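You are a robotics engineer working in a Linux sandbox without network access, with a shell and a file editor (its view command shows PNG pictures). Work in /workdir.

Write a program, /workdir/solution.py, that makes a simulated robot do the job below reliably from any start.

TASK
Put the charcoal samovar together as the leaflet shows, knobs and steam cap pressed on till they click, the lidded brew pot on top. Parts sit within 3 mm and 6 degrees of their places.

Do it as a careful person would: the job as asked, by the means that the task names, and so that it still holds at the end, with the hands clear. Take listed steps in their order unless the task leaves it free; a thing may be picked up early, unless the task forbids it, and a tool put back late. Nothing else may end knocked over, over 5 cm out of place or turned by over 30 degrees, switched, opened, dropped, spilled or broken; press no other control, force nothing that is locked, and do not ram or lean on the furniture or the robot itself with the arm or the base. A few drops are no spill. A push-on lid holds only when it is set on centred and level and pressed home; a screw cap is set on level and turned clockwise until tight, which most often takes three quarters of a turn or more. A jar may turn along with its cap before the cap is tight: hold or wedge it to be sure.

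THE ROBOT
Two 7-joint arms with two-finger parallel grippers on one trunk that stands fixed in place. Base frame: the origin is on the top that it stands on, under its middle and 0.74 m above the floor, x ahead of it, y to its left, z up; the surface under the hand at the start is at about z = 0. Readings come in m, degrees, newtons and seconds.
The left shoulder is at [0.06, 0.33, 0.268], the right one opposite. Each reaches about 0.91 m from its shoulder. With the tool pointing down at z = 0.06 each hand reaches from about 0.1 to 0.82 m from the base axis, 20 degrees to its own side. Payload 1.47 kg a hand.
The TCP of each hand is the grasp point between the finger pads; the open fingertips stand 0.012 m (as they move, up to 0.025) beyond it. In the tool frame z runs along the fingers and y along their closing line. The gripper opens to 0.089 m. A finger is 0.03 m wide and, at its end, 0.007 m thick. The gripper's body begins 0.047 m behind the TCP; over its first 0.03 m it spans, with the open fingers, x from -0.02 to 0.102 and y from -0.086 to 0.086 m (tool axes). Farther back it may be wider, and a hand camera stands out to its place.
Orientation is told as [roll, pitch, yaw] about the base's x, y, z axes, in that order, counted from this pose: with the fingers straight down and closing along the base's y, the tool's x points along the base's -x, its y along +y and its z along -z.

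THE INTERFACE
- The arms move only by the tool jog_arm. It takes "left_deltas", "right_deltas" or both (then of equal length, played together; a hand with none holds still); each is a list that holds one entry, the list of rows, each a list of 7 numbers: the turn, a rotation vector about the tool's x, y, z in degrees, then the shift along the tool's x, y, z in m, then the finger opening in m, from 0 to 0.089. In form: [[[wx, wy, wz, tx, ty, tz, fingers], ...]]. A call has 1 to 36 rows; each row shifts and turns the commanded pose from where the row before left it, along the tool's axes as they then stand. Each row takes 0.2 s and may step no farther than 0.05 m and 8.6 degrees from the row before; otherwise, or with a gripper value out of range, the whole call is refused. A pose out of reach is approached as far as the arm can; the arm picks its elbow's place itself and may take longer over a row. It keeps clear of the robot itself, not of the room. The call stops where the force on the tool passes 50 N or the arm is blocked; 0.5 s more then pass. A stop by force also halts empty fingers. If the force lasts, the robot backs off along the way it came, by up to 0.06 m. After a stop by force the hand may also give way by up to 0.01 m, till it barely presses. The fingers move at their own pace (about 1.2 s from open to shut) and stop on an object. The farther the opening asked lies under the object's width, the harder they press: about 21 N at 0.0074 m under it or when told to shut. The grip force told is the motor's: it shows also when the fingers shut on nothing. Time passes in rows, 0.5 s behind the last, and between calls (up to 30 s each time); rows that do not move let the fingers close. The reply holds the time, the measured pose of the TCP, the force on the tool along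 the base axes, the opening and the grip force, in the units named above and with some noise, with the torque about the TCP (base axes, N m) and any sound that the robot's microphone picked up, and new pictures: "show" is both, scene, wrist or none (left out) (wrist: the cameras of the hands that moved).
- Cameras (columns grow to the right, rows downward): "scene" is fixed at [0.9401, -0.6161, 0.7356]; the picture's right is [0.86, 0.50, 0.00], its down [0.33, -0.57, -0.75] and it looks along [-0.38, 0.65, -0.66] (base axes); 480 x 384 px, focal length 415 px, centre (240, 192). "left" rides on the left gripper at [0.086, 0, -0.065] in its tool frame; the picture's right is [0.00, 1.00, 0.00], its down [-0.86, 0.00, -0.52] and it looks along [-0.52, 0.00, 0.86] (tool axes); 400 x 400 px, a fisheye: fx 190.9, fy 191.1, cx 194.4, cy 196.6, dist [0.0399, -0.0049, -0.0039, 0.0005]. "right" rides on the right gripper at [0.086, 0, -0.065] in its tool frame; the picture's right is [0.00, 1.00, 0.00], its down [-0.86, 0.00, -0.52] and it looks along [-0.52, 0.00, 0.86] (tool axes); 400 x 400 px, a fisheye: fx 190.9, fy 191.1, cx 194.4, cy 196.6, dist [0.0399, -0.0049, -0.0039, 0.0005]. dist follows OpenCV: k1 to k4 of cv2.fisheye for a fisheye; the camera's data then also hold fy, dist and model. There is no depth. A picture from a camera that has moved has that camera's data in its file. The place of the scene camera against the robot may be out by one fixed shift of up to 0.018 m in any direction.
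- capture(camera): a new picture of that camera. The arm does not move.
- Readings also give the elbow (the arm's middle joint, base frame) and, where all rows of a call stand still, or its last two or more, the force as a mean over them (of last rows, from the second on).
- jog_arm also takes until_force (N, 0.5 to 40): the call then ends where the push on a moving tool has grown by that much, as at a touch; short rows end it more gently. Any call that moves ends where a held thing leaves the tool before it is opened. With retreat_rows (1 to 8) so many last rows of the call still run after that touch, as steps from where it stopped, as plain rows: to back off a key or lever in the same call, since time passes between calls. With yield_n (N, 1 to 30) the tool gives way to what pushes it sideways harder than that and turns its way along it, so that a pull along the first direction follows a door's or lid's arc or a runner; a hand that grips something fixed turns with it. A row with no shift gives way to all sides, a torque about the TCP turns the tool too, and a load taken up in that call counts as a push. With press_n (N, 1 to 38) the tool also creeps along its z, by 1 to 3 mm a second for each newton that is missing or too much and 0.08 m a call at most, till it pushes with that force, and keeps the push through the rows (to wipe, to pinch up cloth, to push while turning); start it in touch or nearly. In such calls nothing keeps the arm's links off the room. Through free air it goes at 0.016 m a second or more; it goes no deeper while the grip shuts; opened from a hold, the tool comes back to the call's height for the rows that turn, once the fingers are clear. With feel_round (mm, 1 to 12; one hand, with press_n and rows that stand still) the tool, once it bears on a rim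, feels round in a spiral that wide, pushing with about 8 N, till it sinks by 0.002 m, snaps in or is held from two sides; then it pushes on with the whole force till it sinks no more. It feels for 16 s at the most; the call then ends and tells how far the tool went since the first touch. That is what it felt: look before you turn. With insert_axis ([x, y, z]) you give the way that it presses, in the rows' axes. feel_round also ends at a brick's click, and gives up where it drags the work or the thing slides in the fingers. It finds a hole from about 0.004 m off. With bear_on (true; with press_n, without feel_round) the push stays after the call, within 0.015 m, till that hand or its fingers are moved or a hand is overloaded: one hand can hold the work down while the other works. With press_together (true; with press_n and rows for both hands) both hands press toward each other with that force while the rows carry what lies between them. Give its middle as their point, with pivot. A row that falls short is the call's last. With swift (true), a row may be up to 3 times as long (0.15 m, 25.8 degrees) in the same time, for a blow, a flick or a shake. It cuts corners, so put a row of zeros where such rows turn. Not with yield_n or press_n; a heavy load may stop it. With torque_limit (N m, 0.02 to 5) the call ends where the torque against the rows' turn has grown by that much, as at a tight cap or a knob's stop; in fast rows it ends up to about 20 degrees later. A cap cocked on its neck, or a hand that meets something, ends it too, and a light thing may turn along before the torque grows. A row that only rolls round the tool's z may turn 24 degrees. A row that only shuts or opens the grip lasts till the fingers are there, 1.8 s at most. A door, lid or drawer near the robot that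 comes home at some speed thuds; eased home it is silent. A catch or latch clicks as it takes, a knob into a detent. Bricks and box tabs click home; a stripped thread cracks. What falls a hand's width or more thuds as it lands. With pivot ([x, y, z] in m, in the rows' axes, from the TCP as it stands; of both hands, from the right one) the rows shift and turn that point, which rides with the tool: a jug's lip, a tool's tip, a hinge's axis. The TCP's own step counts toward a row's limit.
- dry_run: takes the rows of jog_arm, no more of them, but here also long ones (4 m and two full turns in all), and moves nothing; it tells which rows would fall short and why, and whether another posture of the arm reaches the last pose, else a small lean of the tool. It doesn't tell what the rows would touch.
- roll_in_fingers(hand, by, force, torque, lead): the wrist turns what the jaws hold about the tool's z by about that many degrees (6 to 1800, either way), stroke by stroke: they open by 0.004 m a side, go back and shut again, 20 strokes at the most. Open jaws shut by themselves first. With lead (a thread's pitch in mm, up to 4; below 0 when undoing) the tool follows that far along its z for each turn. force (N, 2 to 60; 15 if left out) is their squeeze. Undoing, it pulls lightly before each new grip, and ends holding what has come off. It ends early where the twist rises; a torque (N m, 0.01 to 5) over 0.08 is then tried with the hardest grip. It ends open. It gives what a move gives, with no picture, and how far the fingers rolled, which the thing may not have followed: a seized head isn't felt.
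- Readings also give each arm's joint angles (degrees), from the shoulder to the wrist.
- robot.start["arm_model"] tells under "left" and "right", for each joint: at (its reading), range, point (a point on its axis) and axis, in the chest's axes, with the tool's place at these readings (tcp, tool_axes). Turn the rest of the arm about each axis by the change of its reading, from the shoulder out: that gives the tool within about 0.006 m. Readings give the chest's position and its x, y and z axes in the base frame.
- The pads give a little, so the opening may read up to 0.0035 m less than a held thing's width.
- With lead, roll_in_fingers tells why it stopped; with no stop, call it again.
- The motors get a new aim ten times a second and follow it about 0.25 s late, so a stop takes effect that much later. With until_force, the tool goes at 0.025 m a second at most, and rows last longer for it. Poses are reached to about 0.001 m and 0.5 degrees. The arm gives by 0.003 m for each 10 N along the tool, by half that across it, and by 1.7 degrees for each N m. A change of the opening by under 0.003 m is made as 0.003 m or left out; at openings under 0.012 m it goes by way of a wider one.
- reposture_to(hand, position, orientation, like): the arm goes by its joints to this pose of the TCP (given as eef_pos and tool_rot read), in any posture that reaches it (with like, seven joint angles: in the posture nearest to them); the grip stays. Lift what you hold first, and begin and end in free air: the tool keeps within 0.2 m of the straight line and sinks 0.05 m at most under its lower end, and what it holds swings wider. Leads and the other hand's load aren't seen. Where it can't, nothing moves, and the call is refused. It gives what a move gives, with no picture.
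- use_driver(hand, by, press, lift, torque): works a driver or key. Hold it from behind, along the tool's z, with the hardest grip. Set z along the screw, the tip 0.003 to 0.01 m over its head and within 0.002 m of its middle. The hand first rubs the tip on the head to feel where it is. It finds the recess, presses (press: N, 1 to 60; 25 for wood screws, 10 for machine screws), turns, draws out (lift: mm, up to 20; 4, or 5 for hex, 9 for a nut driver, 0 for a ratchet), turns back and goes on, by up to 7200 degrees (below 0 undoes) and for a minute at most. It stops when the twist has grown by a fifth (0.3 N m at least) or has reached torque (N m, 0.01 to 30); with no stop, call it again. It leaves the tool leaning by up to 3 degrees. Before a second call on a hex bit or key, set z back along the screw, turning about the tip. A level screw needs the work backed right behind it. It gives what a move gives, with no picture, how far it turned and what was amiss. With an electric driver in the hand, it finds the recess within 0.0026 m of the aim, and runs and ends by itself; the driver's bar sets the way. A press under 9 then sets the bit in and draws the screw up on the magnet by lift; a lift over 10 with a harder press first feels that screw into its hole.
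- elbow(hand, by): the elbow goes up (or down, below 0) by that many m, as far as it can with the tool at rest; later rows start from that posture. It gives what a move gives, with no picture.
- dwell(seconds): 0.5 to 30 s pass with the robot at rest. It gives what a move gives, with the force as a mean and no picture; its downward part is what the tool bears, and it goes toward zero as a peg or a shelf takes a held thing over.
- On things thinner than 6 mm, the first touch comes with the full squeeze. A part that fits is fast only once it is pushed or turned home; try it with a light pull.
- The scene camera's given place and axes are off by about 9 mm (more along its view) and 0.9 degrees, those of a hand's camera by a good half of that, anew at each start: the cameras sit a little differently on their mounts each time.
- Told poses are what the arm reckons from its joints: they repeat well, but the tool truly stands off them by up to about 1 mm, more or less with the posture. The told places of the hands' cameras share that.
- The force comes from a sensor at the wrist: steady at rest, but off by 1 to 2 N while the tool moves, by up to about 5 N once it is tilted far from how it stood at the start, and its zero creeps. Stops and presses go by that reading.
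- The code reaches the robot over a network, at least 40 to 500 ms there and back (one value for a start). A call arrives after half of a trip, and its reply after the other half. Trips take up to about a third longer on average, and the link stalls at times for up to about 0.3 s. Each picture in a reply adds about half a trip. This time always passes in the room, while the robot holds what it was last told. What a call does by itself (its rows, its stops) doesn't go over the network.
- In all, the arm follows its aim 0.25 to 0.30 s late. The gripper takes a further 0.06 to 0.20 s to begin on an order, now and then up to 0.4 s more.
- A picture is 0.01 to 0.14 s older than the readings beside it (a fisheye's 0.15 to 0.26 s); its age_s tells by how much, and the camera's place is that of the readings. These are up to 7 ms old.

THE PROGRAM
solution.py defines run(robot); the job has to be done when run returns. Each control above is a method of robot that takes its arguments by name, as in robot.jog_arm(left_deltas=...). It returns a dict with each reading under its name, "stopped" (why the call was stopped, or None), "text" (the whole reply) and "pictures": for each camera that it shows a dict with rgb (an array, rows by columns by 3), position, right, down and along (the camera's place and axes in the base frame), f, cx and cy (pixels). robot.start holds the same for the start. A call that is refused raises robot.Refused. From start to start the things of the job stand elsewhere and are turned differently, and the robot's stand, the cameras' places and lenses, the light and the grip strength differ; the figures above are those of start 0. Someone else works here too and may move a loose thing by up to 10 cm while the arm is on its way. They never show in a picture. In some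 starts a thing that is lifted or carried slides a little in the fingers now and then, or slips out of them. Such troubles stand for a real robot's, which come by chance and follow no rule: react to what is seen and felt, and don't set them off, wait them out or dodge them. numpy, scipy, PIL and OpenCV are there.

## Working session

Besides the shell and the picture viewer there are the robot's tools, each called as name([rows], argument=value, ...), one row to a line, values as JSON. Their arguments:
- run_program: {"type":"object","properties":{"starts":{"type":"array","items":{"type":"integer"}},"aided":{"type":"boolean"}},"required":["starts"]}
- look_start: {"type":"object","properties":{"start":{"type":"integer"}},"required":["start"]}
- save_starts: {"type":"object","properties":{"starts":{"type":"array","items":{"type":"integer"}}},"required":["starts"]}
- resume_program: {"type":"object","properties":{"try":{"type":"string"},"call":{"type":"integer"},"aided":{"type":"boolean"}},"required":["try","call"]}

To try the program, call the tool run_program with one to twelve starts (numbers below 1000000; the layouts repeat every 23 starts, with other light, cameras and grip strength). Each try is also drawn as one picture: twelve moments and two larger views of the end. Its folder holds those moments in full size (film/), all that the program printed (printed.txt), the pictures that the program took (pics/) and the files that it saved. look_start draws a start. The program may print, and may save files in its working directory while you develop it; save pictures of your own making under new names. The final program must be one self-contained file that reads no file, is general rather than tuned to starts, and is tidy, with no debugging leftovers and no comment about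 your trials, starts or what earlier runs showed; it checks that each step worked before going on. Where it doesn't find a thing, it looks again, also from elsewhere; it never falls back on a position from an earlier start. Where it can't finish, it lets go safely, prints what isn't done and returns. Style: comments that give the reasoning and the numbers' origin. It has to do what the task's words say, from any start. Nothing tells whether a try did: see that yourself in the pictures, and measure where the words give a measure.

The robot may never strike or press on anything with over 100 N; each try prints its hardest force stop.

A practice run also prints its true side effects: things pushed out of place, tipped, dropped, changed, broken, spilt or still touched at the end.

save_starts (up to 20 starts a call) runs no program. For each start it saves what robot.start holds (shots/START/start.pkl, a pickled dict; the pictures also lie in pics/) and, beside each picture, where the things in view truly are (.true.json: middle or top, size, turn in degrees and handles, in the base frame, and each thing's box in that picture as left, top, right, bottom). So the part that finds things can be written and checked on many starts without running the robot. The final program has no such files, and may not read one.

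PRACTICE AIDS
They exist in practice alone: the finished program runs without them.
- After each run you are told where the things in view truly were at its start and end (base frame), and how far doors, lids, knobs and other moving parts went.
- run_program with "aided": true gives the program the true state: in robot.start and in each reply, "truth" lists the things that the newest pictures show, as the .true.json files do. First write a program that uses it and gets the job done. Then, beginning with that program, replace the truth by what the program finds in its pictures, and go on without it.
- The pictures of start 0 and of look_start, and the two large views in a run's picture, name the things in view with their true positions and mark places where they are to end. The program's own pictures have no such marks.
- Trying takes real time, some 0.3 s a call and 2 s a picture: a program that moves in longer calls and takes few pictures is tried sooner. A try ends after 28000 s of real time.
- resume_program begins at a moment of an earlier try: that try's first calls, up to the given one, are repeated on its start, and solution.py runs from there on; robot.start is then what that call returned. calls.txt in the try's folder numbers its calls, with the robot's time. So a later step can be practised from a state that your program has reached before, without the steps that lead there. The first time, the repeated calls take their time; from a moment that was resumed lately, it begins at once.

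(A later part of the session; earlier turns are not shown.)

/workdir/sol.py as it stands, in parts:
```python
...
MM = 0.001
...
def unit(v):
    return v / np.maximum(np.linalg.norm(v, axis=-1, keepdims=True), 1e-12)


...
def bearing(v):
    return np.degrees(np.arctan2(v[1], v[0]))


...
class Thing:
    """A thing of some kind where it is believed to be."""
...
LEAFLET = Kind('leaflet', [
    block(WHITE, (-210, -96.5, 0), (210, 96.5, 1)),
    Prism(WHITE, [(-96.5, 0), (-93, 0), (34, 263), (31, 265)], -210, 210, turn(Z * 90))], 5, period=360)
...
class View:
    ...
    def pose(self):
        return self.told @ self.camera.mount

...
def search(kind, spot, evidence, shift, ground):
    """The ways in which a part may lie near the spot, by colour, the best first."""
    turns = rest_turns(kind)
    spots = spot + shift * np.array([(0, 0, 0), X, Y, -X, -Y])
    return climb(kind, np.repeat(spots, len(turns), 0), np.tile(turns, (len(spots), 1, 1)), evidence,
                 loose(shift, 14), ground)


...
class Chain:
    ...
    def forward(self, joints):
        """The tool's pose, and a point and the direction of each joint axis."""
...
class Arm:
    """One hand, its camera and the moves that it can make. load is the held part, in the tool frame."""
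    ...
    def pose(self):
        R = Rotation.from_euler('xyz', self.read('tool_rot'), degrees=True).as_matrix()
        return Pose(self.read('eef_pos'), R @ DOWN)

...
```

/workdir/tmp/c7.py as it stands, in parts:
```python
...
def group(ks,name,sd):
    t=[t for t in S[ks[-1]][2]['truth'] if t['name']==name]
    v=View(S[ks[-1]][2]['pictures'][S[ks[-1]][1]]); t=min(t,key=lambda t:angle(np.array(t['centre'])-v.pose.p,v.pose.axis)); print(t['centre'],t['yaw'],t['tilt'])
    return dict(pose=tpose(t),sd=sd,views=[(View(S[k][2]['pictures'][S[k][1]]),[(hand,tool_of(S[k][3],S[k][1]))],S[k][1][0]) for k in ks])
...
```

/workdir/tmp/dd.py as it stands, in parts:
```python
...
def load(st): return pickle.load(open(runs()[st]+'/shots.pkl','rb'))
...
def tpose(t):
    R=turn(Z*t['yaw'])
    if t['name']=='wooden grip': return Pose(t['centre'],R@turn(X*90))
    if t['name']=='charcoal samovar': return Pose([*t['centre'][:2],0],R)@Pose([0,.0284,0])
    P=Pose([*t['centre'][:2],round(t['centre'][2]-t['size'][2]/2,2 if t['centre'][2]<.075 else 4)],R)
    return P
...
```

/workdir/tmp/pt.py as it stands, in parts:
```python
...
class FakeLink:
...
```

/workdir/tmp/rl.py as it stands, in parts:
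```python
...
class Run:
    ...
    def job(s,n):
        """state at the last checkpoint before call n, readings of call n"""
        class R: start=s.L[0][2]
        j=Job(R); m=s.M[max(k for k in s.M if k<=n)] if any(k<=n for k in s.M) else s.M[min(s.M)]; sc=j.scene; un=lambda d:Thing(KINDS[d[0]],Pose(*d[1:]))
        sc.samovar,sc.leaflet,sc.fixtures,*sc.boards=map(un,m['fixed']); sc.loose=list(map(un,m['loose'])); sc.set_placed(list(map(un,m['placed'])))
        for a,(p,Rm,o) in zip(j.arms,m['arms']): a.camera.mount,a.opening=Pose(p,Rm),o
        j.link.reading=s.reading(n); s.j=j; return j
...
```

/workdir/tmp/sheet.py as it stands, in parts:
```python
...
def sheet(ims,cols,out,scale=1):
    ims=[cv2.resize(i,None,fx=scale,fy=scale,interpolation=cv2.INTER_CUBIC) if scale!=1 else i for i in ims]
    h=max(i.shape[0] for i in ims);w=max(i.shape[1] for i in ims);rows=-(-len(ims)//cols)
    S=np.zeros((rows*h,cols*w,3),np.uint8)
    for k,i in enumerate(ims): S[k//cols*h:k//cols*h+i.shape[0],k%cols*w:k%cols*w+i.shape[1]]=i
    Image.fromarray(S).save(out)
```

```bash
cd /workdir; cat tmp/u2.py; cat tmp/g1.py; cat tmp/dd.py | head -60; ls runs | tr '\n' ' '; grep -l "upper arm" runs/*/printed.txt runs/*/calls.txt
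```

```text
"""arm skeleton over start scene pictures"""
from pt import *
ims=[]
for st in map(int,sys.argv[1:]):
    link=FakeLink(st); p=link.reading['pictures']['scene']; K=5
    C=Pose(p['position'],np.column_stack([p[k] for k in('right','down','along')]))
    pr=lambda x:(lambda l:l[...,:2]/l[...,2:]*p['f']+(p['cx'],p['cy']))(C.inv(x))
    im=cv2.resize(p['rgb'],None,fx=K,fy=K,interpolation=cv2.INTER_CUBIC)
    for h in('left','right'):
        arm=Arm(link,h); q=arm.read('joint angles'); _,P,A=arm.chain.forward(q); up=unit(P[2]-P[0]); side=A[1]; f=np.cross(side,up)
        for s in (0,.05,.1,.15,.2,.25):
            for o in (-.1,-.05,0,.05,.1):
                x=(pr(P[0]+s*up+o*side)+.5)*K; cv2.circle(im,tuple(int(a) for a in x),3,(255,0,0) if o>0 else (0,0,255) if o<0 else (0,160,0),-1)
        print(st,h,q[:3])
    ims.append(im[:1000,:1000])
sheet(ims,2,'tmp/a.png')
from rl import *
np.set_printoptions(precision=1,suppress=True)
r=Run('025_start73'); j=r.job(94); sc=j.scene; part=min((p for p in sc.loose if p.kind is GRIP),key=lambda p:-p.middle[0])
print(part.middle,part.pose.axis)
space,own=sc.space(part),Space([part],sc.floor)
for arm in j.arms:
    C=Counter(); ok=[]
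    for g in grasps_of(GRIP):
        tool=part.pose@g.pose; ln=angle(tool.axis,-Z)
        if ln>62: continue
        if space.height(tool,hand_at(g.width))<.0007: C['floor']+=1; continue
        if own.room(tool,hand_at(g.width+.0015))<=0: C['own']+=1; continue
        q=arm.chain.solve(tool)
        if q is None: C['reach']+=1; continue
        s=space.strain(arm,tool)+space.strain(arm,tool.shifted(-HOVER*tool.axis)); a=space.access(tool,g.width,2*LIFT,(.02,.011,.006))
        ok.append((s,a[0],ln,g.width,q,space.link_room(arm.chain,q)))
    print(arm.name,C,len(ok)); seen=set()
    for s,a,ln,w,q,lr in sorted(ok,key=lambda o:(o[0]+o[1],o[1])):
        if (round(ln),w,round(q[6]/90)) in seen: continue
        seen.add((round(ln),w,round(q[6]/90))); print('  strain %.1f access %.1f lean %.0f w %.0f link %.0f'%(s,a,ln,w*1e3,lr*1e3),q)
        if len(seen)>12: break
v=r.views(93,3); sheet([whole(x,[part,sc.samovar],500) for x in v],3,'tmp/a.png')
"""dataset access on top of sol kinds"""
from dv import *
import glob,re
def runs(): return {int(re.search(r'start(\d+)',d).group(1)):d for d in sorted(glob.glob('/workdir/runs/01[12]_start*'))}
def load(st): return pickle.load(open(runs()[st]+'/shots.pkl','rb'))
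MOUNT=pickle.load(open('/workdir/tmp/mounts.pkl','rb'))
KIND={'ring lid':LID,'samovar crown':CROWN,'brew pot lid':POT_LID,'little brew pot':POT,'wooden grip':GRIP,'copper flue':FLUE,'steam cap':CAP,'black lid knob':KNOB,'tap key':KEY,'charcoal samovar':SAMOVAR,'samovar leaflet':LEAFLET,'polishing board':BOARD,'drying board':BOARD}
def tool_of(l,h): return Pose(l[h+'_eef_pos'],Rotation.from_euler('xyz',l[h+'_tool_rot'],degrees=True).as_matrix()@DOWN)
def tpose(t):
    R=turn(Z*t['yaw'])
    if t['name']=='wooden grip': return Pose(t['centre'],R@turn(X*90))
    if t['name']=='charcoal samovar': return Pose([*t['centre'][:2],0],R)@Pose([0,.0284,0])
    P=Pose([*t['centre'][:2],round(t['centre'][2]-t['size'][2]/2,2 if t['centre'][2]<.075 else 4)],R)
    return P
def views_of(S,cams,tag,hand=None):
    return [View(r['pictures'][h],cams[h],tool_of(l,h),l[h+'_grip_width']) for t,h,r,l in S if t==tag and hand in(None,h)]
def cams_of(st=None):
    c={h:Camera() for h in('left','right')}
    if st is not None:
        for h in c: c[h].mount=mount6(MOUNT[st][h])
    return c
def truth_of(S,tag,hand=None):
    T={}
    for t,h,r,l in S:
        if t==tag and hand in(None,h):
            for n in {u['name'] for u in r['truth']}:
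                L=[u for u in r['truth'] if u['name']==n]
                if len(L)>=len(T.get(n,[])): T[n]=L
    return T
def draw(v,things,centre,half,n=300):
    im,to=crop(v,centre,half,n)
    for t in things: dots(im,to(outline(t,v,[o for o in things if o is not t])[0]))
    return im
002_start1 004_start0 005_start13 006_start14 007_start14 008_start22 008_start5 008_start6 009_start11 010_start11 011_start16 011_start21 012_start0 012_start1 012_start13 012_start15 012_start19 012_start2 012_start3 012_start5 012_start7 012_start8 013_start11 014_start11 015_start0 016_start44 017_start39 018_start30 019_start25 019_start53 020_start10 020_start18 021_start26 021_start36 022_start28 022_start38 022_start46 022_start49 023_start46 024_start70 024_start77 024_start79 024_start87 024_start88 025_start73 025_start75 025_start79 025_start87 runs/007_start14/printed.txt
runs/019_start53/printed.txt
runs/020_start10/printed.txt
runs/020_start18/printed.txt
```

```bash
cd /workdir; cat tmp/harness.py
```

```text
# ================================================================ development harness (not part of the final program)
import pickle as _pickle, time as _time, traceback as _tb
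np.set_printoptions(precision=1, suppress=True, linewidth=200)
_KIND = {'ring lid': LID, 'samovar crown': CROWN, 'brew pot lid': POT_LID, 'little brew pot': POT, 'wooden grip': GRIP,
         'copper flue': FLUE, 'steam cap': CAP, 'black lid knob': KNOB, 'tap key': KEY, 'charcoal samovar': SAMOVAR,
         'samovar leaflet': LEAFLET, 'polishing board': BOARD, 'drying board': BOARD}


_real = {}
_RESUME = None


class _Spy:
    def __init__(s, robot):
        s.r, s.Refused, s.log, s.truth, s.n, s.pics = robot, robot.Refused, [], [], 0, 0
        s.start = robot.start
        s.log.append(('start', {}, s.slim(robot.start)))
        s.t = 0

    def slim(s, r):
        r = dict(r)
        if r.get('pictures'):
            r['pictures'] = {k: {**p, 'rgb': cv2.imencode('.png', p['rgb'])[1]} for k, p in r['pictures'].items()}
        return r

    def __getattr__(s, name):
        def call(**a):
            s.n += 1
            t0 = _time.time()
            try:
                r = getattr(s.r, name)(**a)
                _real.setdefault(name, np.zeros(3))[:] += 1, _time.time() - t0, (r.get('t') or s.t) - s.t
            except s.Refused as e:
                s.log.append((name, a, str(e)))
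                raise
            s.log.append((name, a, s.slim(r)))
            s.t = r.get('t') or s.t
            if name == 'capture':
                s.truth = r.get('truth') or []
                s.pics += 1
            if r.get('heard'):
                _say('HEARD', r['heard'])
            return r
        return call


def _say(*a):
    print(f'[{_spy.n:4d} {_spy.t:5.0f}s]', *a)


def _vs(thing):
    """belief minus truth"""
    kind = thing.kind
    us = [u for u in _spy.truth if _KIND.get(u['name']) is kind]
    if not us:
        return 'truth?'
    mid = thing.pose([0, -0.0284, 0.075]) if kind is SAMOVAR else thing.middle
    u = min(us, key=lambda u: np.linalg.norm(u['centre'] - mid))
    txt = f"d{(mid - u['centre']) * 1e3}"
    if kind is GRIP:
        return txt + f" yaw{(bearing(thing.pose.axis) - u['yaw']) % 180 - 90:.1f} tilt {90 - angle(thing.pose.axis, Z):.1f}"
    tl = angle(thing.pose.axis, Z)
    if tl > 0.1 or u['tilt']:
        txt += f" tilt {tl:.1f}/{u['tilt']}"
    if kind.period:
        txt += f" yaw{(bearing(thing.pose.R[:, 0]) - u['yaw'] + kind.period / 2) % kind.period - kind.period / 2:.1f}"
    return txt


def _wrap(owner, name, after):
    get = (lambda: globals()[name]) if owner is None else (lambda: getattr(owner, name))
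    f = get()
    static = owner is not None and isinstance(owner.__dict__[name], staticmethod)

    def g(*a, **k):
        r = f(*a, **k)
        try:
            after(r, *a, **k)
        except Exception as e:
            print('harness', name, repr(e))
        return r
    if owner is None:
        globals()[name] = g
    else:
        setattr(owner, name, staticmethod(g) if static else g)


_lean = lambda R: round(angle(R[:, 2], -Z))
_last = {}
_wrap(Job, 'bears_out', lambda r, s, v, o: _last.update(b=[np.round(support(t, v, h), 2).tolist() for t, h in ((s, o), (Thing(FITTINGS, s.pose), o + [s]))]))
_wrap(Job, 'calibrate', lambda r, j, arm: _say('calibrated', arm.name, arm.camera.mount.p * 1e3, turn_of(arm.camera.mount.R), _last['b'], _vs(j.scene.samovar)))
_wrap(Job, 'take_bearings', lambda r, j: [_say('  ', t.kind.name, t.middle * 1e3, 'tilt', round(angle(t.pose.axis, Z)), 'yaw', round(bearing(t.pose.R[:, 0]))) for t in j.scene.things()])
_wrap(None, 'examine', lambda r, g, v, o, gr: _say('examine', g.kind.name, r[0].middle * 1e3, 'merit %.2f' % r[1], _vs(r[0])))
_wrap(Job, 'seek', lambda r, j, *a: _say('SOUGHT', r.kind.name, r.middle * 1e3))
_wrap(Job, 'refind_samovar', lambda r, j: _say('REFOUND', j.scene.samovar.pose.p * 1e3, _last['b'], _vs(j.scene.samovar)))
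_wrap(Job, 'choose', lambda r, j, *a: _say('NO PLAN') if not r[1] else _say('plan', r[0].kind.name, 'ASIDE tilt %d' % angle(r[1].placing.pose.axis, Z) if r[2] else 'seat', r[1].arm.name, 'cost %.1f' % r[1].cost, 'lean', _lean((r[0].pose @ r[1].grasp.pose).R), _lean((r[1].placing.pose @ r[1].grasp.pose).R), 'w', r[1].grasp.width * 1e3, 'open', round(r[1].opening * 1e3), round(r[1].placing.opening * 1e3), 'gcost %.2f' % r[1].grasp.cost))
_wrap(None, 'plan_shove', lambda r, s, a, p: _say('SHOVE', p.kind.name, r[0].name, 'lean', _lean(r[1].R), r[2] * 1e3))
_wrap(Job, 'take', lambda r, j, p, pl: _say('  taken', 'w %.1f' % (pl.arm.width * 1e3), 'grip', pl.arm.read('gripper_force'), 'hover', _vs(p)))
_wrap(None, 'find_load', lambda r, h, v, o, l: _say('  load' if l else '  rest', 'share %.2f' % r[1], 'moved', (r[0].middle - h.middle) @ v.tool.R * 1e3, turn_of(r[0].pose.R @ h.pose.R.T) @ v.tool.R, _vs(r[0])))
_wrap(Job, 'track_samovar', lambda r, j, v, o: _say('  track', r, _last['b'], _vs(j.scene.samovar)))
_wrap(Arm, 'move', lambda r, a, g, step=0.03, touch=None: r and _say('    touch', touch, 'short by', (a.pose.p - g.p) * 1e3, 'F', a.read('ft_force')))
_wrap(Job, 'sits', lambda r, j, p, s: difference(p, j.seat_of(s))[0] < 0.02 and _say('  sits', r, j.scene.samovar.pose.R.T @ (p.middle - j.seat_of(s)(p.kind.middle)) * 1e3, 'deg %.1f' % difference(p, j.seat_of(s))[1], _vs(p)))
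_wrap(Job, 'advance', lambda r, j, s: r and _say('DONE', s.kind.name, 'cpu %.0f' % _time.process_time()))
_wrap(Job, 'review', lambda r, j: [_say('   REVIEW', t.kind.name, t.middle * 1e3, 'tilt', round(angle(t.pose.axis, Z))) for t in j.scene.loose])
_wrap(Job, 'put_aside', lambda r, j, a, d: _say('  put aside', j.scene.loose[-1].middle * 1e3, 'tilt', round(angle(j.scene.loose[-1].pose.axis, Z))))
_wrap(Arm, 'press_down', lambda r, a, f: [_say('     press', np.array(x[a.name + '_eef_pos']) * 1e3, np.array(x[a.name + '_ft_force']), x['stopped'] or '') for x in (l[2] for l in _spy.log[_last['p']:])])
_wrap(Arm, 'move', lambda r, *a, **k: _last.update(p=len(_spy.log) - 1))
_KINDS = {k.name: k for k in (*_KIND.values(), FIXTURES)}
_pack = lambda t: (t.kind.name, t.pose.p, t.pose.R)
_unpack = lambda d: Thing(_KINDS[d[0]], Pose(*d[1:]))
_marks = {}
_advance, _bearings, _do = Job.advance, Job.take_bearings, Job.do


def _adv(j, step):
    s = j.scene
    _marks[_spy.n] = dict(fixed=[_pack(t) for t in (s.samovar, s.leaflet, s.fixtures, *s.boards)], loose=[_pack(t) for t in s.loose], placed=[_pack(t) for t in s.placed],
                          arms=[(a.camera.mount.p, a.camera.mount.R, a.opening) for a in j.arms], surveys=j.surveys)
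    _say('-- step', len(s.placed), step.kind.name)
    return _advance(j, step)


def _restore(j):
    m, s = _pickle.load(open(_RESUME[0], 'rb'))[_RESUME[1]], j.scene
    s.samovar, s.leaflet, s.fixtures, *s.boards = map(_unpack, m['fixed'])
    s.loose = list(map(_unpack, m['loose']))
    s.set_placed(list(map(_unpack, m['placed'])))
    j.surveys, _spy.n = m['surveys'], _RESUME[1]
    for a, (p, R, o) in zip(j.arms, m['arms']):
        a.camera.mount, a.opening = Pose(p, R), o


Job.advance = _adv
Job.do = lambda j, step: _do(j, step) if step is STEPS[len(j.scene.placed)] else None
Job.take_bearings = lambda j: _restore(j) if _RESUME else _bearings(j)
_run = run


def run(robot):
    global _spy
    _spy = _Spy(robot)
    try:
        _run(_spy)
    except Exception:
        print(_tb.format_exc())
    finally:
        _say('END', _real, 'pictures', _spy.pics, 'cpu %.0f' % _time.process_time())
        if type(robot).__name__ != 'Replay':
            _pickle.dump(_spy.log, open('log.pkl', 'wb'))
            _pickle.dump(_marks, open('marks.pkl', 'wb'))
```

```bash
cd /workdir; for r in 007_start14 019_start53 020_start10 020_start18 018_start30; do echo == $r; grep -n -i "upper arm\|PROBE" runs/$r/printed.txt | cut -c1-260 | head -30; done; ./py -c "
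from rl import *
r=Run('025_start73'); 
m=r.L[0][2]['arm_model']
for h in m:
    print(h); print(np.round(m[h]['point'],3)); print(np.round(m[h]['axis'],3)); print(m[h]['at'], m[h]['range'])
"
```

```text
== 007_start14
1:STOPPED stopped in row 5 (right hand): the arm was blocked (upper arm on something outside); the commanded pose is now the measured one
2:STOPPED stopped in row 5 (right hand): the arm was blocked (upper arm on something outside); the commanded pose is now the measured one
3:STOPPED stopped in row 7 (right hand): the arm was blocked (upper arm on something outside); the commanded pose is now the measured one
4:STOPPED stopped in row 5 (right hand): the arm was blocked (upper arm on something outside); the commanded pose is now the measured one
5:STOPPED stopped in row 8 (right hand): the arm was blocked (upper arm on something outside); the commanded pose is now the measured one
6:STOPPED stopped in row 4 (right hand): the arm was blocked (upper arm on something outside); the commanded pose is now the measured one
== 019_start53
35:Trying again: the right arm was stopped: stopped in row 10 (right hand): the arm was blocked (upper arm on something outside); the commanded pose is now the measured one.
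36:Trying again: the right arm was stopped: stopped in row 5 (right hand): the arm was blocked (upper arm on something outside); the commanded pose is now the measured one.
== 020_start10
2:PROBE right -20 54 [-20.5, 52.5, 1.1, 45.1, -1.8, 35.3, 0.9] stopped in row 5 (right hand): the arm was blocked (upper arm on something outside); the commanded pose is now the measured one
3:right -20 the right arm was stopped: stopped (right hand): the arm was blocked (upper arm on something outside); the commanded pose is now the measured one
4:PROBE right -10 58 [-11.2, 56.7, 2.6, 45.3, -2.4, 35.0, 0.8] stopped in row 5 (right hand): the arm was blocked (upper arm on something outside); the commanded pose is now the measured one
5:PROBE right -2 58 [-3.3, 57.7, 2.8, 44.4, -3.5, 35.7, 1.3] stopped in row 5 (right hand): the arm was blocked (upper arm on something outside); the commanded pose is now the measured one
6:PROBE right 5 62 [4.6, 58.0, 0.6, 44.5, -0.5, 35.9, 0.0] stopped in row 2 (right hand): the arm was blocked (upper arm on something outside); the commanded pose is now the measured one
7:PROBE right 13 38 [11.7, 36.9, 2.4, 46.7, -2.2, 34.1, 0.9] None
8:PROBE right 13 62 [12.3, 57.0, 1.8, 49.3, -2.5, 33.9, 1.3] stopped in row 5 (right hand): the arm was blocked (upper arm on something outside); the commanded pose is now the measured one
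9:PROBE right 25 70 [25.0, 63.6, 0.6, 52.4, -1.2, 32.1, 1.1] stopped in row 5 (right hand): the arm was blocked (upper arm on something outside); the commanded pose is now the measured one
19:    raise RuntimeError("probe only")
20:RuntimeError: probe only
== 020_start18
2:PROBE right -20 58 [-20.6, 57.6, 1.1, 44.3, -1.5, 35.7, 0.6] stopped in row 5 (right hand): the arm was blocked (upper arm on something outside); the commanded pose is now the measured one
3:PROBE right -10 62 [-10.8, 57.9, 1.8, 45.0, -2.4, 35.2, 1.1] stopped in row 3 (right hand): the arm was blocked (upper arm on something outside); the commanded pose is now the measured one
4:PROBE right -2 62 [-3.2, 56.9, 2.5, 48.1, -3.0, 34.7, 1.0] stopped in row 4 (right hand): the arm was blocked (upper arm on something outside); the commanded pose is now the measured one
5:PROBE right 5 66 [3.7, 59.9, 3.0, 50.5, -3.7, 33.3, 1.6] stopped in row 3 (right hand): the arm was blocked (upper arm on something outside); the commanded pose is now the measured one
17:    raise RuntimeError("probe only")
18:RuntimeError: probe only
== 018_start30
left
[[0.06 0.33 0.  ]
 [0.06 0.33 0.  ]
 [0.01 0.52 0.22]
 [0.05 0.5  0.24]
 [0.33 0.3  0.32]
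 [0.33 0.3  0.32]
 [0.39 0.25 0.22]]
[[ 0.    0.   -1.  ]
 [ 0.97  0.24  0.  ]
 [ 0.16 -0.65 -0.74]
 [ 0.6   0.66 -0.45]
 [-0.75  0.66 -0.02]
 [ 0.66  0.75 -0.  ]
 [-0.    0.    1.  ]]
[76.12, -41.88, -42.28, 122.48, -26.68, 90.91, -138.43] [[-175.0, 175.0], [-116.0, 118.0], [-175.0, 175.0], [-3.0, 181.0], [-175.0, 175.0], [-95.0, 178.0], [-175.0, 175.0]]
right
[[ 0.06 -0.33  0.  ]
 [ 0.06 -0.33  0.  ]
 [ 0.01 -0.39  0.28]
 [ 0.05 -0.36  0.3 ]
 [ 0.32 -0.15  0.37]
 [ 0.32 -0.15  0.37]
 [ 0.38 -0.1   0.28]]
[[ 0.    0.    1.  ]
 [-0.79  0.61  0.  ]
 [-0.17 -0.22  0.96]
 [-0.63  0.77  0.07]
 [ 0.78  0.63 -0.  ]
 [-0.63  0.78 -0.  ]
 [ 0.   -0.   -1.  ]]
[52.15, -16.12, -13.53, 105.8, -3.74, 89.88, -140.86] [[-175.0, 175.0], [-116.0, 118.0], [-175.0, 175.0], [-3.0, 181.0], [-175.0, 175.0], [-95.0, 178.0], [-175.0, 175.0]]
```

```bash
cd /workdir; ./py tmp/g1.py; cat tmp/pt.py
```

```text
[0.7 0.  0. ] [ 0.8 -0.6 -0. ]
left Counter({'floor': 2592, 'reach': 140}) 68
  strain inf access 0.0 lean 0 w 18 link -59 [ 24.7  71.5   0.   37.   -0.   71.6 -15.8]
  strain inf access 0.0 lean 10 w 18 link -22 [ 24.2  59.4   0.   62.    3.6  49.1 -18.4]
  strain inf access 0.0 lean 40 w 55 link -54 [ 35.9  69.9   0.   47.3 -44.2  66.7 -74.9]
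  strain inf access 0.0 lean 40 w 55 link -54 [ 36.   70.    0.   47.4 -44.2  66.7 105.3]
  strain inf access 0.0 lean 30 w 55 link -50 [ 33.2  68.8   0.   46.9 -33.3  64.5 -82.6]
  strain inf access 0.0 lean 30 w 55 link -50 [ 33.1  68.7   0.   46.9 -33.3  64.5  97.4]
  strain inf access 0.2 lean 20 w 18 link -7 [ 24.1  54.3   0.   74.8  10.4  32.2 -24.3]
  strain inf access 0.8 lean 20 w 55 link -52 [ 30.6  69.4   0.   43.8 -21.8  65.  -90.9]
  strain inf access 0.8 lean 20 w 55 link -52 [ 30.6  69.4   0.   43.8 -21.8  65.   89.2]
  strain inf access 1.2 lean 0 w 18 link -57 [ 24.7  71.1   0.   37.7  -0.   71.3 164.2]
  strain inf access 1.4 lean 50 w 55 link -64 [ 38.6  73.4   0.   44.9 -54.1  71.  111.3]
  strain inf access inf lean 30 w 18 link -19 [ 25.1  50.5   0.   86.5  28.8  15.9 -41.2]
  strain inf access inf lean 40 w 18 link -38 [ 27.7  50.2   0.   87.9  71.5   8.6 -81.2]
right Counter({'floor': 2592, 'reach': 152}) 56
  strain inf access 0.0 lean 40 w 55 link -6 [ 28.6  53.9   0.   81.3  63.7  14.9 100.8]
  strain inf access 0.0 lean 40 w 55 link -6 [ 28.6  53.8   0.   81.6  64.5  14.8 -80.1]
  strain inf access 0.0 lean 30 w 55 link -9 [ 27.1  55.1   0.   77.7  30.8  22.1 131.4]
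  strain inf access 0.0 lean 30 w 55 link -9 [ 27.1  55.1   0.   77.7  30.8  22.1 -48.6]
  strain inf access 0.8 lean 20 w 55 link -20 [ 26.4  58.7   0.   67.4  13.3  36.2 147.4]
  strain inf access 0.8 lean 20 w 55 link -20 [ 26.4  58.7   0.   67.4  13.3  36.2 -32.6]
  strain inf access 0.9 lean 10 w 55 link -46 [ 26.9  67.3   0.   48.    4.8  55.7 154.9]
  strain inf access 0.9 lean 10 w 55 link -46 [ 26.9  67.3   0.   47.9   4.8  55.7 -25.1]
  strain inf access 1.4 lean 50 w 55 link -6 [  28.    54.     0.    81.    99.8   16.6 -114.4]
  strain inf access inf lean 30 w 18 link -60 [ 35.8  71.9   0.   41.4 -32.8  63.2  90.5]
  strain inf access inf lean 40 w 18 link -57 [ 38.4  71.1   0.   45.7 -45.   62.9 100.1]
  strain inf access inf lean 50 w 18 link -63 [ 41.   72.9   0.   46.  -56.   65.8 108.3]
  strain inf access inf lean 60 w 18 link -74 [ 43.6  76.8   0.   43.5 -65.7  70.7 114.4]
"""offline planner test"""
from dd import *
import time,json,types
class FakeLink:
    def __init__(s,st): s.reading=pickle.load(open(f'shots/{st}/start.pkl','rb'))
def setpose(arm,pose,w=None):
    r=arm.link.reading; r[arm.name+'_eef_pos']=pose.p; r[arm.name+'_tool_rot']=Rotation.from_matrix(pose.R@DOWN).as_euler('xyz',degrees=True)
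    q=arm.chain.solve(pose); r[arm.name+'_joint angles']=q
    if w is not None: r[arm.name+'_grip_width']=w
def drop(t,sc):
    t.pose=t.pose.shifted(-Z*(t.cloud[:,2]-sc.ground(t.cloud)).min()); 
    if not t.kind.period: t.pose=spun(t,bearing(t.pose.R[2])).pose
F=pickle.load(open('tmp/found.pkl','rb')); 
def scene_of(st,rng):
    T={}
    for c in ['scene','left','right']:
        for t in json.load(open(f'shots/{st}/pics/000_{c}.true.json'))['things']: T.setdefault(t['name'],{})[tuple(t['centre'])]=t
    T={n:list(v.values()) for n,v in T.items()}; sc=Scene(); sc.samovar=Thing(SAMOVAR,tpose(T['charcoal samovar'][0])); sc.leaflet=Thing(LEAFLET,tpose(T['samovar leaflet'][0]))
    y=sc.samovar.pose.p[1]
    pb=tpose(T['polishing board'][0]) if 'polishing board' in T else Pose([.54,y-.28,0],turn(Z*90))
    db=tpose(T['drying board'][0]) if 'drying board' in T else Pose([.54,pb.p[1]+.55,0],turn(Z*90))
    if st in F and st not in(1,15):
        for n,p,R in F[st]:
            if n=='polishing board': pb=Pose(p,R)
            if n=='drying board': db=Pose(p,R)
    sc.boards=[Thing(BOARD,pb),Thing(BOARD,db)]; sc.fixtures=Thing(FIXTURES,pb)
    for n,L in T.items():
        k=KIND[n]
        if k in(SAMOVAR,LEAFLET,BOARD): continue
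        for u in L:
            t=Thing(k,tpose(u))
            if u['tilt']>3 and k is not GRIP:
                R=turn((heading(rng.uniform(0,360)) if k is not KEY else t.pose.R[:,0]*rng.choice([-1,1]))*u['tilt'])@t.pose.R; t.pose=Pose(u['centre']-R@k.middle,R); drop(t,sc)
            else: drop(t,sc)
            sc.loose.append(t)
    return sc
def lean(R): return angle(R[:,2],-Z)
def play(st,seed=0,mod=None,sc=None):
    rng=np.random.default_rng(seed*100+st); sc=sc or scene_of(st,rng); link=FakeLink(st); out=[]; ok=True
    job=Job.__new__(Job); job.link=link; job.scene=sc; job.detours=0; arms=job.arms=[Arm(link,n) for n in('left','right')]
    for a in arms: setpose(a,a.berth)
    if mod: mod(sc,rng)
    def go(arm,goal,op):
        try: plan_route(sc,arm,goal,op)
        except Trouble:
            out.append('NOROUTE'); pickle.dump(([(t.kind.name,t.pose) for t in sc.things()],len(sc.placed),arm.name,arm.pose,arm.width,arm.load and (arm.load.kind.name,arm.load.pose),goal,op),open(f'tmp/noroute{st}.pkl','wb'))
        setpose(arm,goal,None if arm.load else op)
    job.go=go
    for a in arms: a.look=lambda:None
    def locate(kind,near):
        part=min((p for p in sc.loose if p.kind is kind),key=lambda p:np.linalg.norm(p.middle-near))
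        V=job.look_at(part.middle,.13+kind.radius,3,(58,45,72),part)
        if len(V)<3: out.append(f'V{len(V)}')
        return part
    job.locate=locate
    for step in STEPS:
        t0=time.time()
        for k in range(6):
            job.detours=k; mine=part=locate(step.kind,job.seat_of(step).p)
            part,plan,dest=job.choose(part,step)
            if not plan: out.append(f'{part.kind.name} STUCK t{angle(part.pose.axis,Z):.0f}'); ok=False; break
            how=('N>' if part is not mine else 'R>') if dest else ''; rise=(dest or onto(sc,part,job.seat_of(step))).rise
            pick=part.pose@plan.grasp.pose; put=plan.placing.pose@plan.grasp.pose; arm=plan.arm
            out.append(f"{how}{part.kind.name[-4:]}:{arm.name[0]}{plan.cost:.1f}/{lean(pick.R):.0f}/{lean(put.R):.0f}"+(f"/t{angle(plan.placing.pose.axis,Z):.0f}" if how else '')+('E' if abs(plan.grasp.pose.R[2,1])>.9 else ''))
            job.travel(arm,pick.shifted(-HOVER*pick.axis),plan.opening); sc.loose.remove(part); arm.load=Thing(part.kind,plan.grasp.pose.inv); setpose(arm,pick.shifted(Z*LIFT),plan.grasp.width)
            job.travel(arm,put.shifted(Z*rise)); arm.load=None; setpose(arm,put.shifted(-HOVER*put.axis),plan.placing.opening)
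            part.pose=plan.placing.pose; sc.loose.append(part)
            if not dest: break
            tl=angle(part.pose.axis,Z)
            if tl<30 or(tl>150 and part.kind.reversible): part.pose=turned_about_middle(part,swing(part.pose.axis,Z*np.sign(part.pose.axis[2]))).pose
            elif tl>100: part.pose=turned_about_middle(part,swing(part.pose.axis,unit(at_height(part.pose.axis,-0.12 if part.kind is CAP else 0.1)))).pose
            drop(part,sc)
        else: out.append('LOOP'); ok=False
        part=mine; part.pose=job.seat_of(step)
        if step.kind in(CAP,KNOB):
            arm,tool=plan_press(sc,arms,part); job.travel(arm,tool.shifted(Z*.02),0); out.append(f'P{lean(tool.R):.0f}')
        else:
            V=job.look_at(part.middle,.13+part.kind.radius,2,(45,58,35),part)
        sc.loose.remove(part); sc.set_placed(sc.placed+[part])
        if time.time()-t0>12: out.append(f'[{time.time()-t0:.0f}s]')
    job.park(arms)
    print(st,'OK' if ok else 'FAIL',sc.samovar.pose.p[:2],' '.join(out),flush=True)
if __name__=='__main__':
    for st in map(int,sys.argv[1:]): play(st)
```

```bash
cd /workdir; cat > tmp/u3.py <<'EOF'
"""leaflet points in the upper arm's frame: contacts and free poses"""
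from rl import *
import json
np.set_printoptions(precision=0,suppress=True,linewidth=200)
def leaf(L,st):
    for l in L:
        if isinstance(l[2],dict):
            for u in l[2].get('truth') or []:
                if u['name']=='samovar leaflet': return Thing(LEAFLET,tpose(u))
    for c in('scene','left','right'):
        for u in json.load(open(f'shots/{st%23}/pics/000_{c}.true.json'))['things']:
            if u['name']=='samovar leaflet': return Thing(LEAFLET,tpose(u))
s=np.linspace(0,1,43)
EDGE=np.vstack([np.c_[-210+420*s,0*s+32,0*s+265]]+[np.c_[0*s+x,-96+128*s,265*s] for x in(-210,210)])*MM
free=[];hit=[]
for d in sorted(glob.glob('runs/0*')):
    try: L=pickle.load(open(d+'/log.pkl','rb'))
    except Exception: continue
    st=int(d.split('start')[1]); lf=leaf(L,st)
    class Lk: reading=L[0][2]
    arms=[Arm(Lk,h) for h in('left','right')]
    P=lf.pose(EDGE)
    for n,l in enumerate(L):
        r=l[2]
        if not isinstance(r,dict) or l[0]=='capture': continue
        for a in arms:
            q=np.array(r[a.name+'_joint angles']); 
            isHit='upper arm' in str(r.get('stopped')) and a.name in str(r.get('stopped'))
            if q[1]<35 and not isHit: continue
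            _,pts,ax=a.chain.forward(q); u=unit(pts[2]-pts[0]); side=ax[1]*-np.sign(ax[1][1])*a.chain.side; f=np.cross(side,u); f*=-np.sign(f[2])
            loc=(P-pts[0])@np.c_[u,side,f]*1e3
            if isHit:
                k=np.argmin(np.hypot(loc[:,1],loc[:,2])); print(d,n,a.name,q[:4],'nearest to axis',loc[k],'corner',loc[[0,42]][np.argmin(np.linalg.norm(loc[[0,42]],axis=1))]); hit.append(loc)
            else: free.append(loc)
pickle.dump((free,hit),open('tmp/upper.pkl','wb'))
print(len(free),len(hit))
EOF
./py tmp/u3.py
```

```text
runs/019_start53 109 right [12. 58.  2. 60.] nearest to axis [102.  58.  67.] corner [102.  58.  67.]
runs/019_start53 111 right [12. 58.  2. 34.] nearest to axis [103.  58.  67.] corner [103.  58.  67.]
runs/019_start53 112 right [12. 58.  2. 34.] nearest to axis [103.  58.  67.] corner [103.  58.  67.]
2333 3
```

```bash
cd /workdir; cat > tmp/u4.py <<'EOF'
from pt import *
import re
np.set_printoptions(precision=0,suppress=True,linewidth=200)
s=np.linspace(0,1,85)
EDGE=np.vstack([np.c_[-210+420*s,0*s+32,0*s+265]]+[np.c_[0*s+x,-96+128*s,265*s] for x in(-210,210)])*MM
def frame(a,q):
    _,pts,ax=a.chain.forward(q); u=unit(pts[2]-pts[0]); side=ax[1]*-np.sign(ax[1][1])*a.chain.side; f=np.cross(side,u); f*=-np.sign(f[2]); return pts[0],np.c_[u,side,f]
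free,hit=pickle.load(open('tmp/upper.pkl','rb'))
for st in(10,18):
    lf=[Thing(LEAFLET,tpose(u)) for c in('scene','left','right') for u in json.load(open(f'shots/{st}/pics/000_{c}.true.json'))['things'] if u['name']=='samovar leaflet'][0]
    print(st,lf.pose.p*1e3,bearing(lf.pose.R[:,0]))
    a=Arm(FakeLink(st),'right')
    for l in open(f'runs/020_start{st}/printed.txt'):
        m=re.search(r'PROBE.*(\[.*\]) (.*)',l)
        if m and 'upper' in m.group(2):
            q=np.array(eval(m.group(1))); o,R=frame(a,q); loc=(lf.pose(EDGE)-o)@R*1e3; hit.append(loc)
            k=np.argmin(np.hypot(loc[:,1],loc[:,2])); print(q[:2],loc[k])
# pictures: s-f plane for slices of u
ims=[]
F=np.vstack(free)
for u0 in range(20,300,40):
    im=np.full((300,400,3),255,np.uint8); to=lambda p:(int(150+p[1]*1.2),int(100+p[2]*1.2))
    for r in(50,100): cv2.circle(im,to((0,0,0)),int(r*1.2),(200,200,200),1)
    for p in F[(F[:,0]>=u0)&(F[:,0]<u0+40)&(abs(F[:,1])<220)&(F[:,2]<170)]: cv2.circle(im,to(p),1,(0,160,0),-1)
    for h in hit:
        for p in h[(h[:,0]>=u0)&(h[:,0]<u0+40)]: cv2.circle(im,to(p),2,(255,0,0),-1)
    cv2.putText(im,f'u {u0}-{u0+40}',(5,15),0,.5,(0,0,0)); ims.append(im)
sheet(ims,4,'tmp/a.png')
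# start 73
from rl import Run
r=Run('025_start73'); j=r.job(94); lf=j.scene.leaflet; print('73',lf.pose.p*1e3,bearing(lf.pose.R[:,0]))
for a,q in((j.arms[1],[28.6,53.9,0,81,63,15,100]),(j.arms[1],[26.4,58.7,0,81,63,15,100]),(j.arms[0],[24.1,54.3,0,81,63,15,100]),(j.arms[0],[24.2,59.4,0,81,63,15,100])):
    o,R=frame(a,np.array(q)); loc=(lf.pose(EDGE)-o)@R*1e3; k=np.argmin(np.hypot(loc[:,1],loc[:,2])); print(a.name,q[:2],loc[k])
EOF
./py tmp/u4.py
```

```text
10 [188. -57.   0.] 86.0
[-20.  52.] [41. 90. 35.]
[-11.  57.] [55. 80. 39.]
[-3. 58.] [64. 70. 44.]
[ 5. 58.] [72. 59. 48.]
[12. 57.] [77. 47. 53.]
[25. 64.] [90. 25. 48.]
18 [ 238. -100.    0.] 87.0
[-21.  58.] [99. 68. 66.]
[-11.  58.] [108.  47.  70.]
[-3. 57.] [111.  29.  75.]
[ 4. 60.] [117.  13.  70.]
73 [195. -11.   0.] 92.83252761600403
right [28.6, 53.9] [120.  40.  91.]
right [26.4, 58.7] [126.  46.  80.]
left [24.1, 54.3] [111.  84.  84.]
left [24.2, 59.4] [118.  83.  73.]
```

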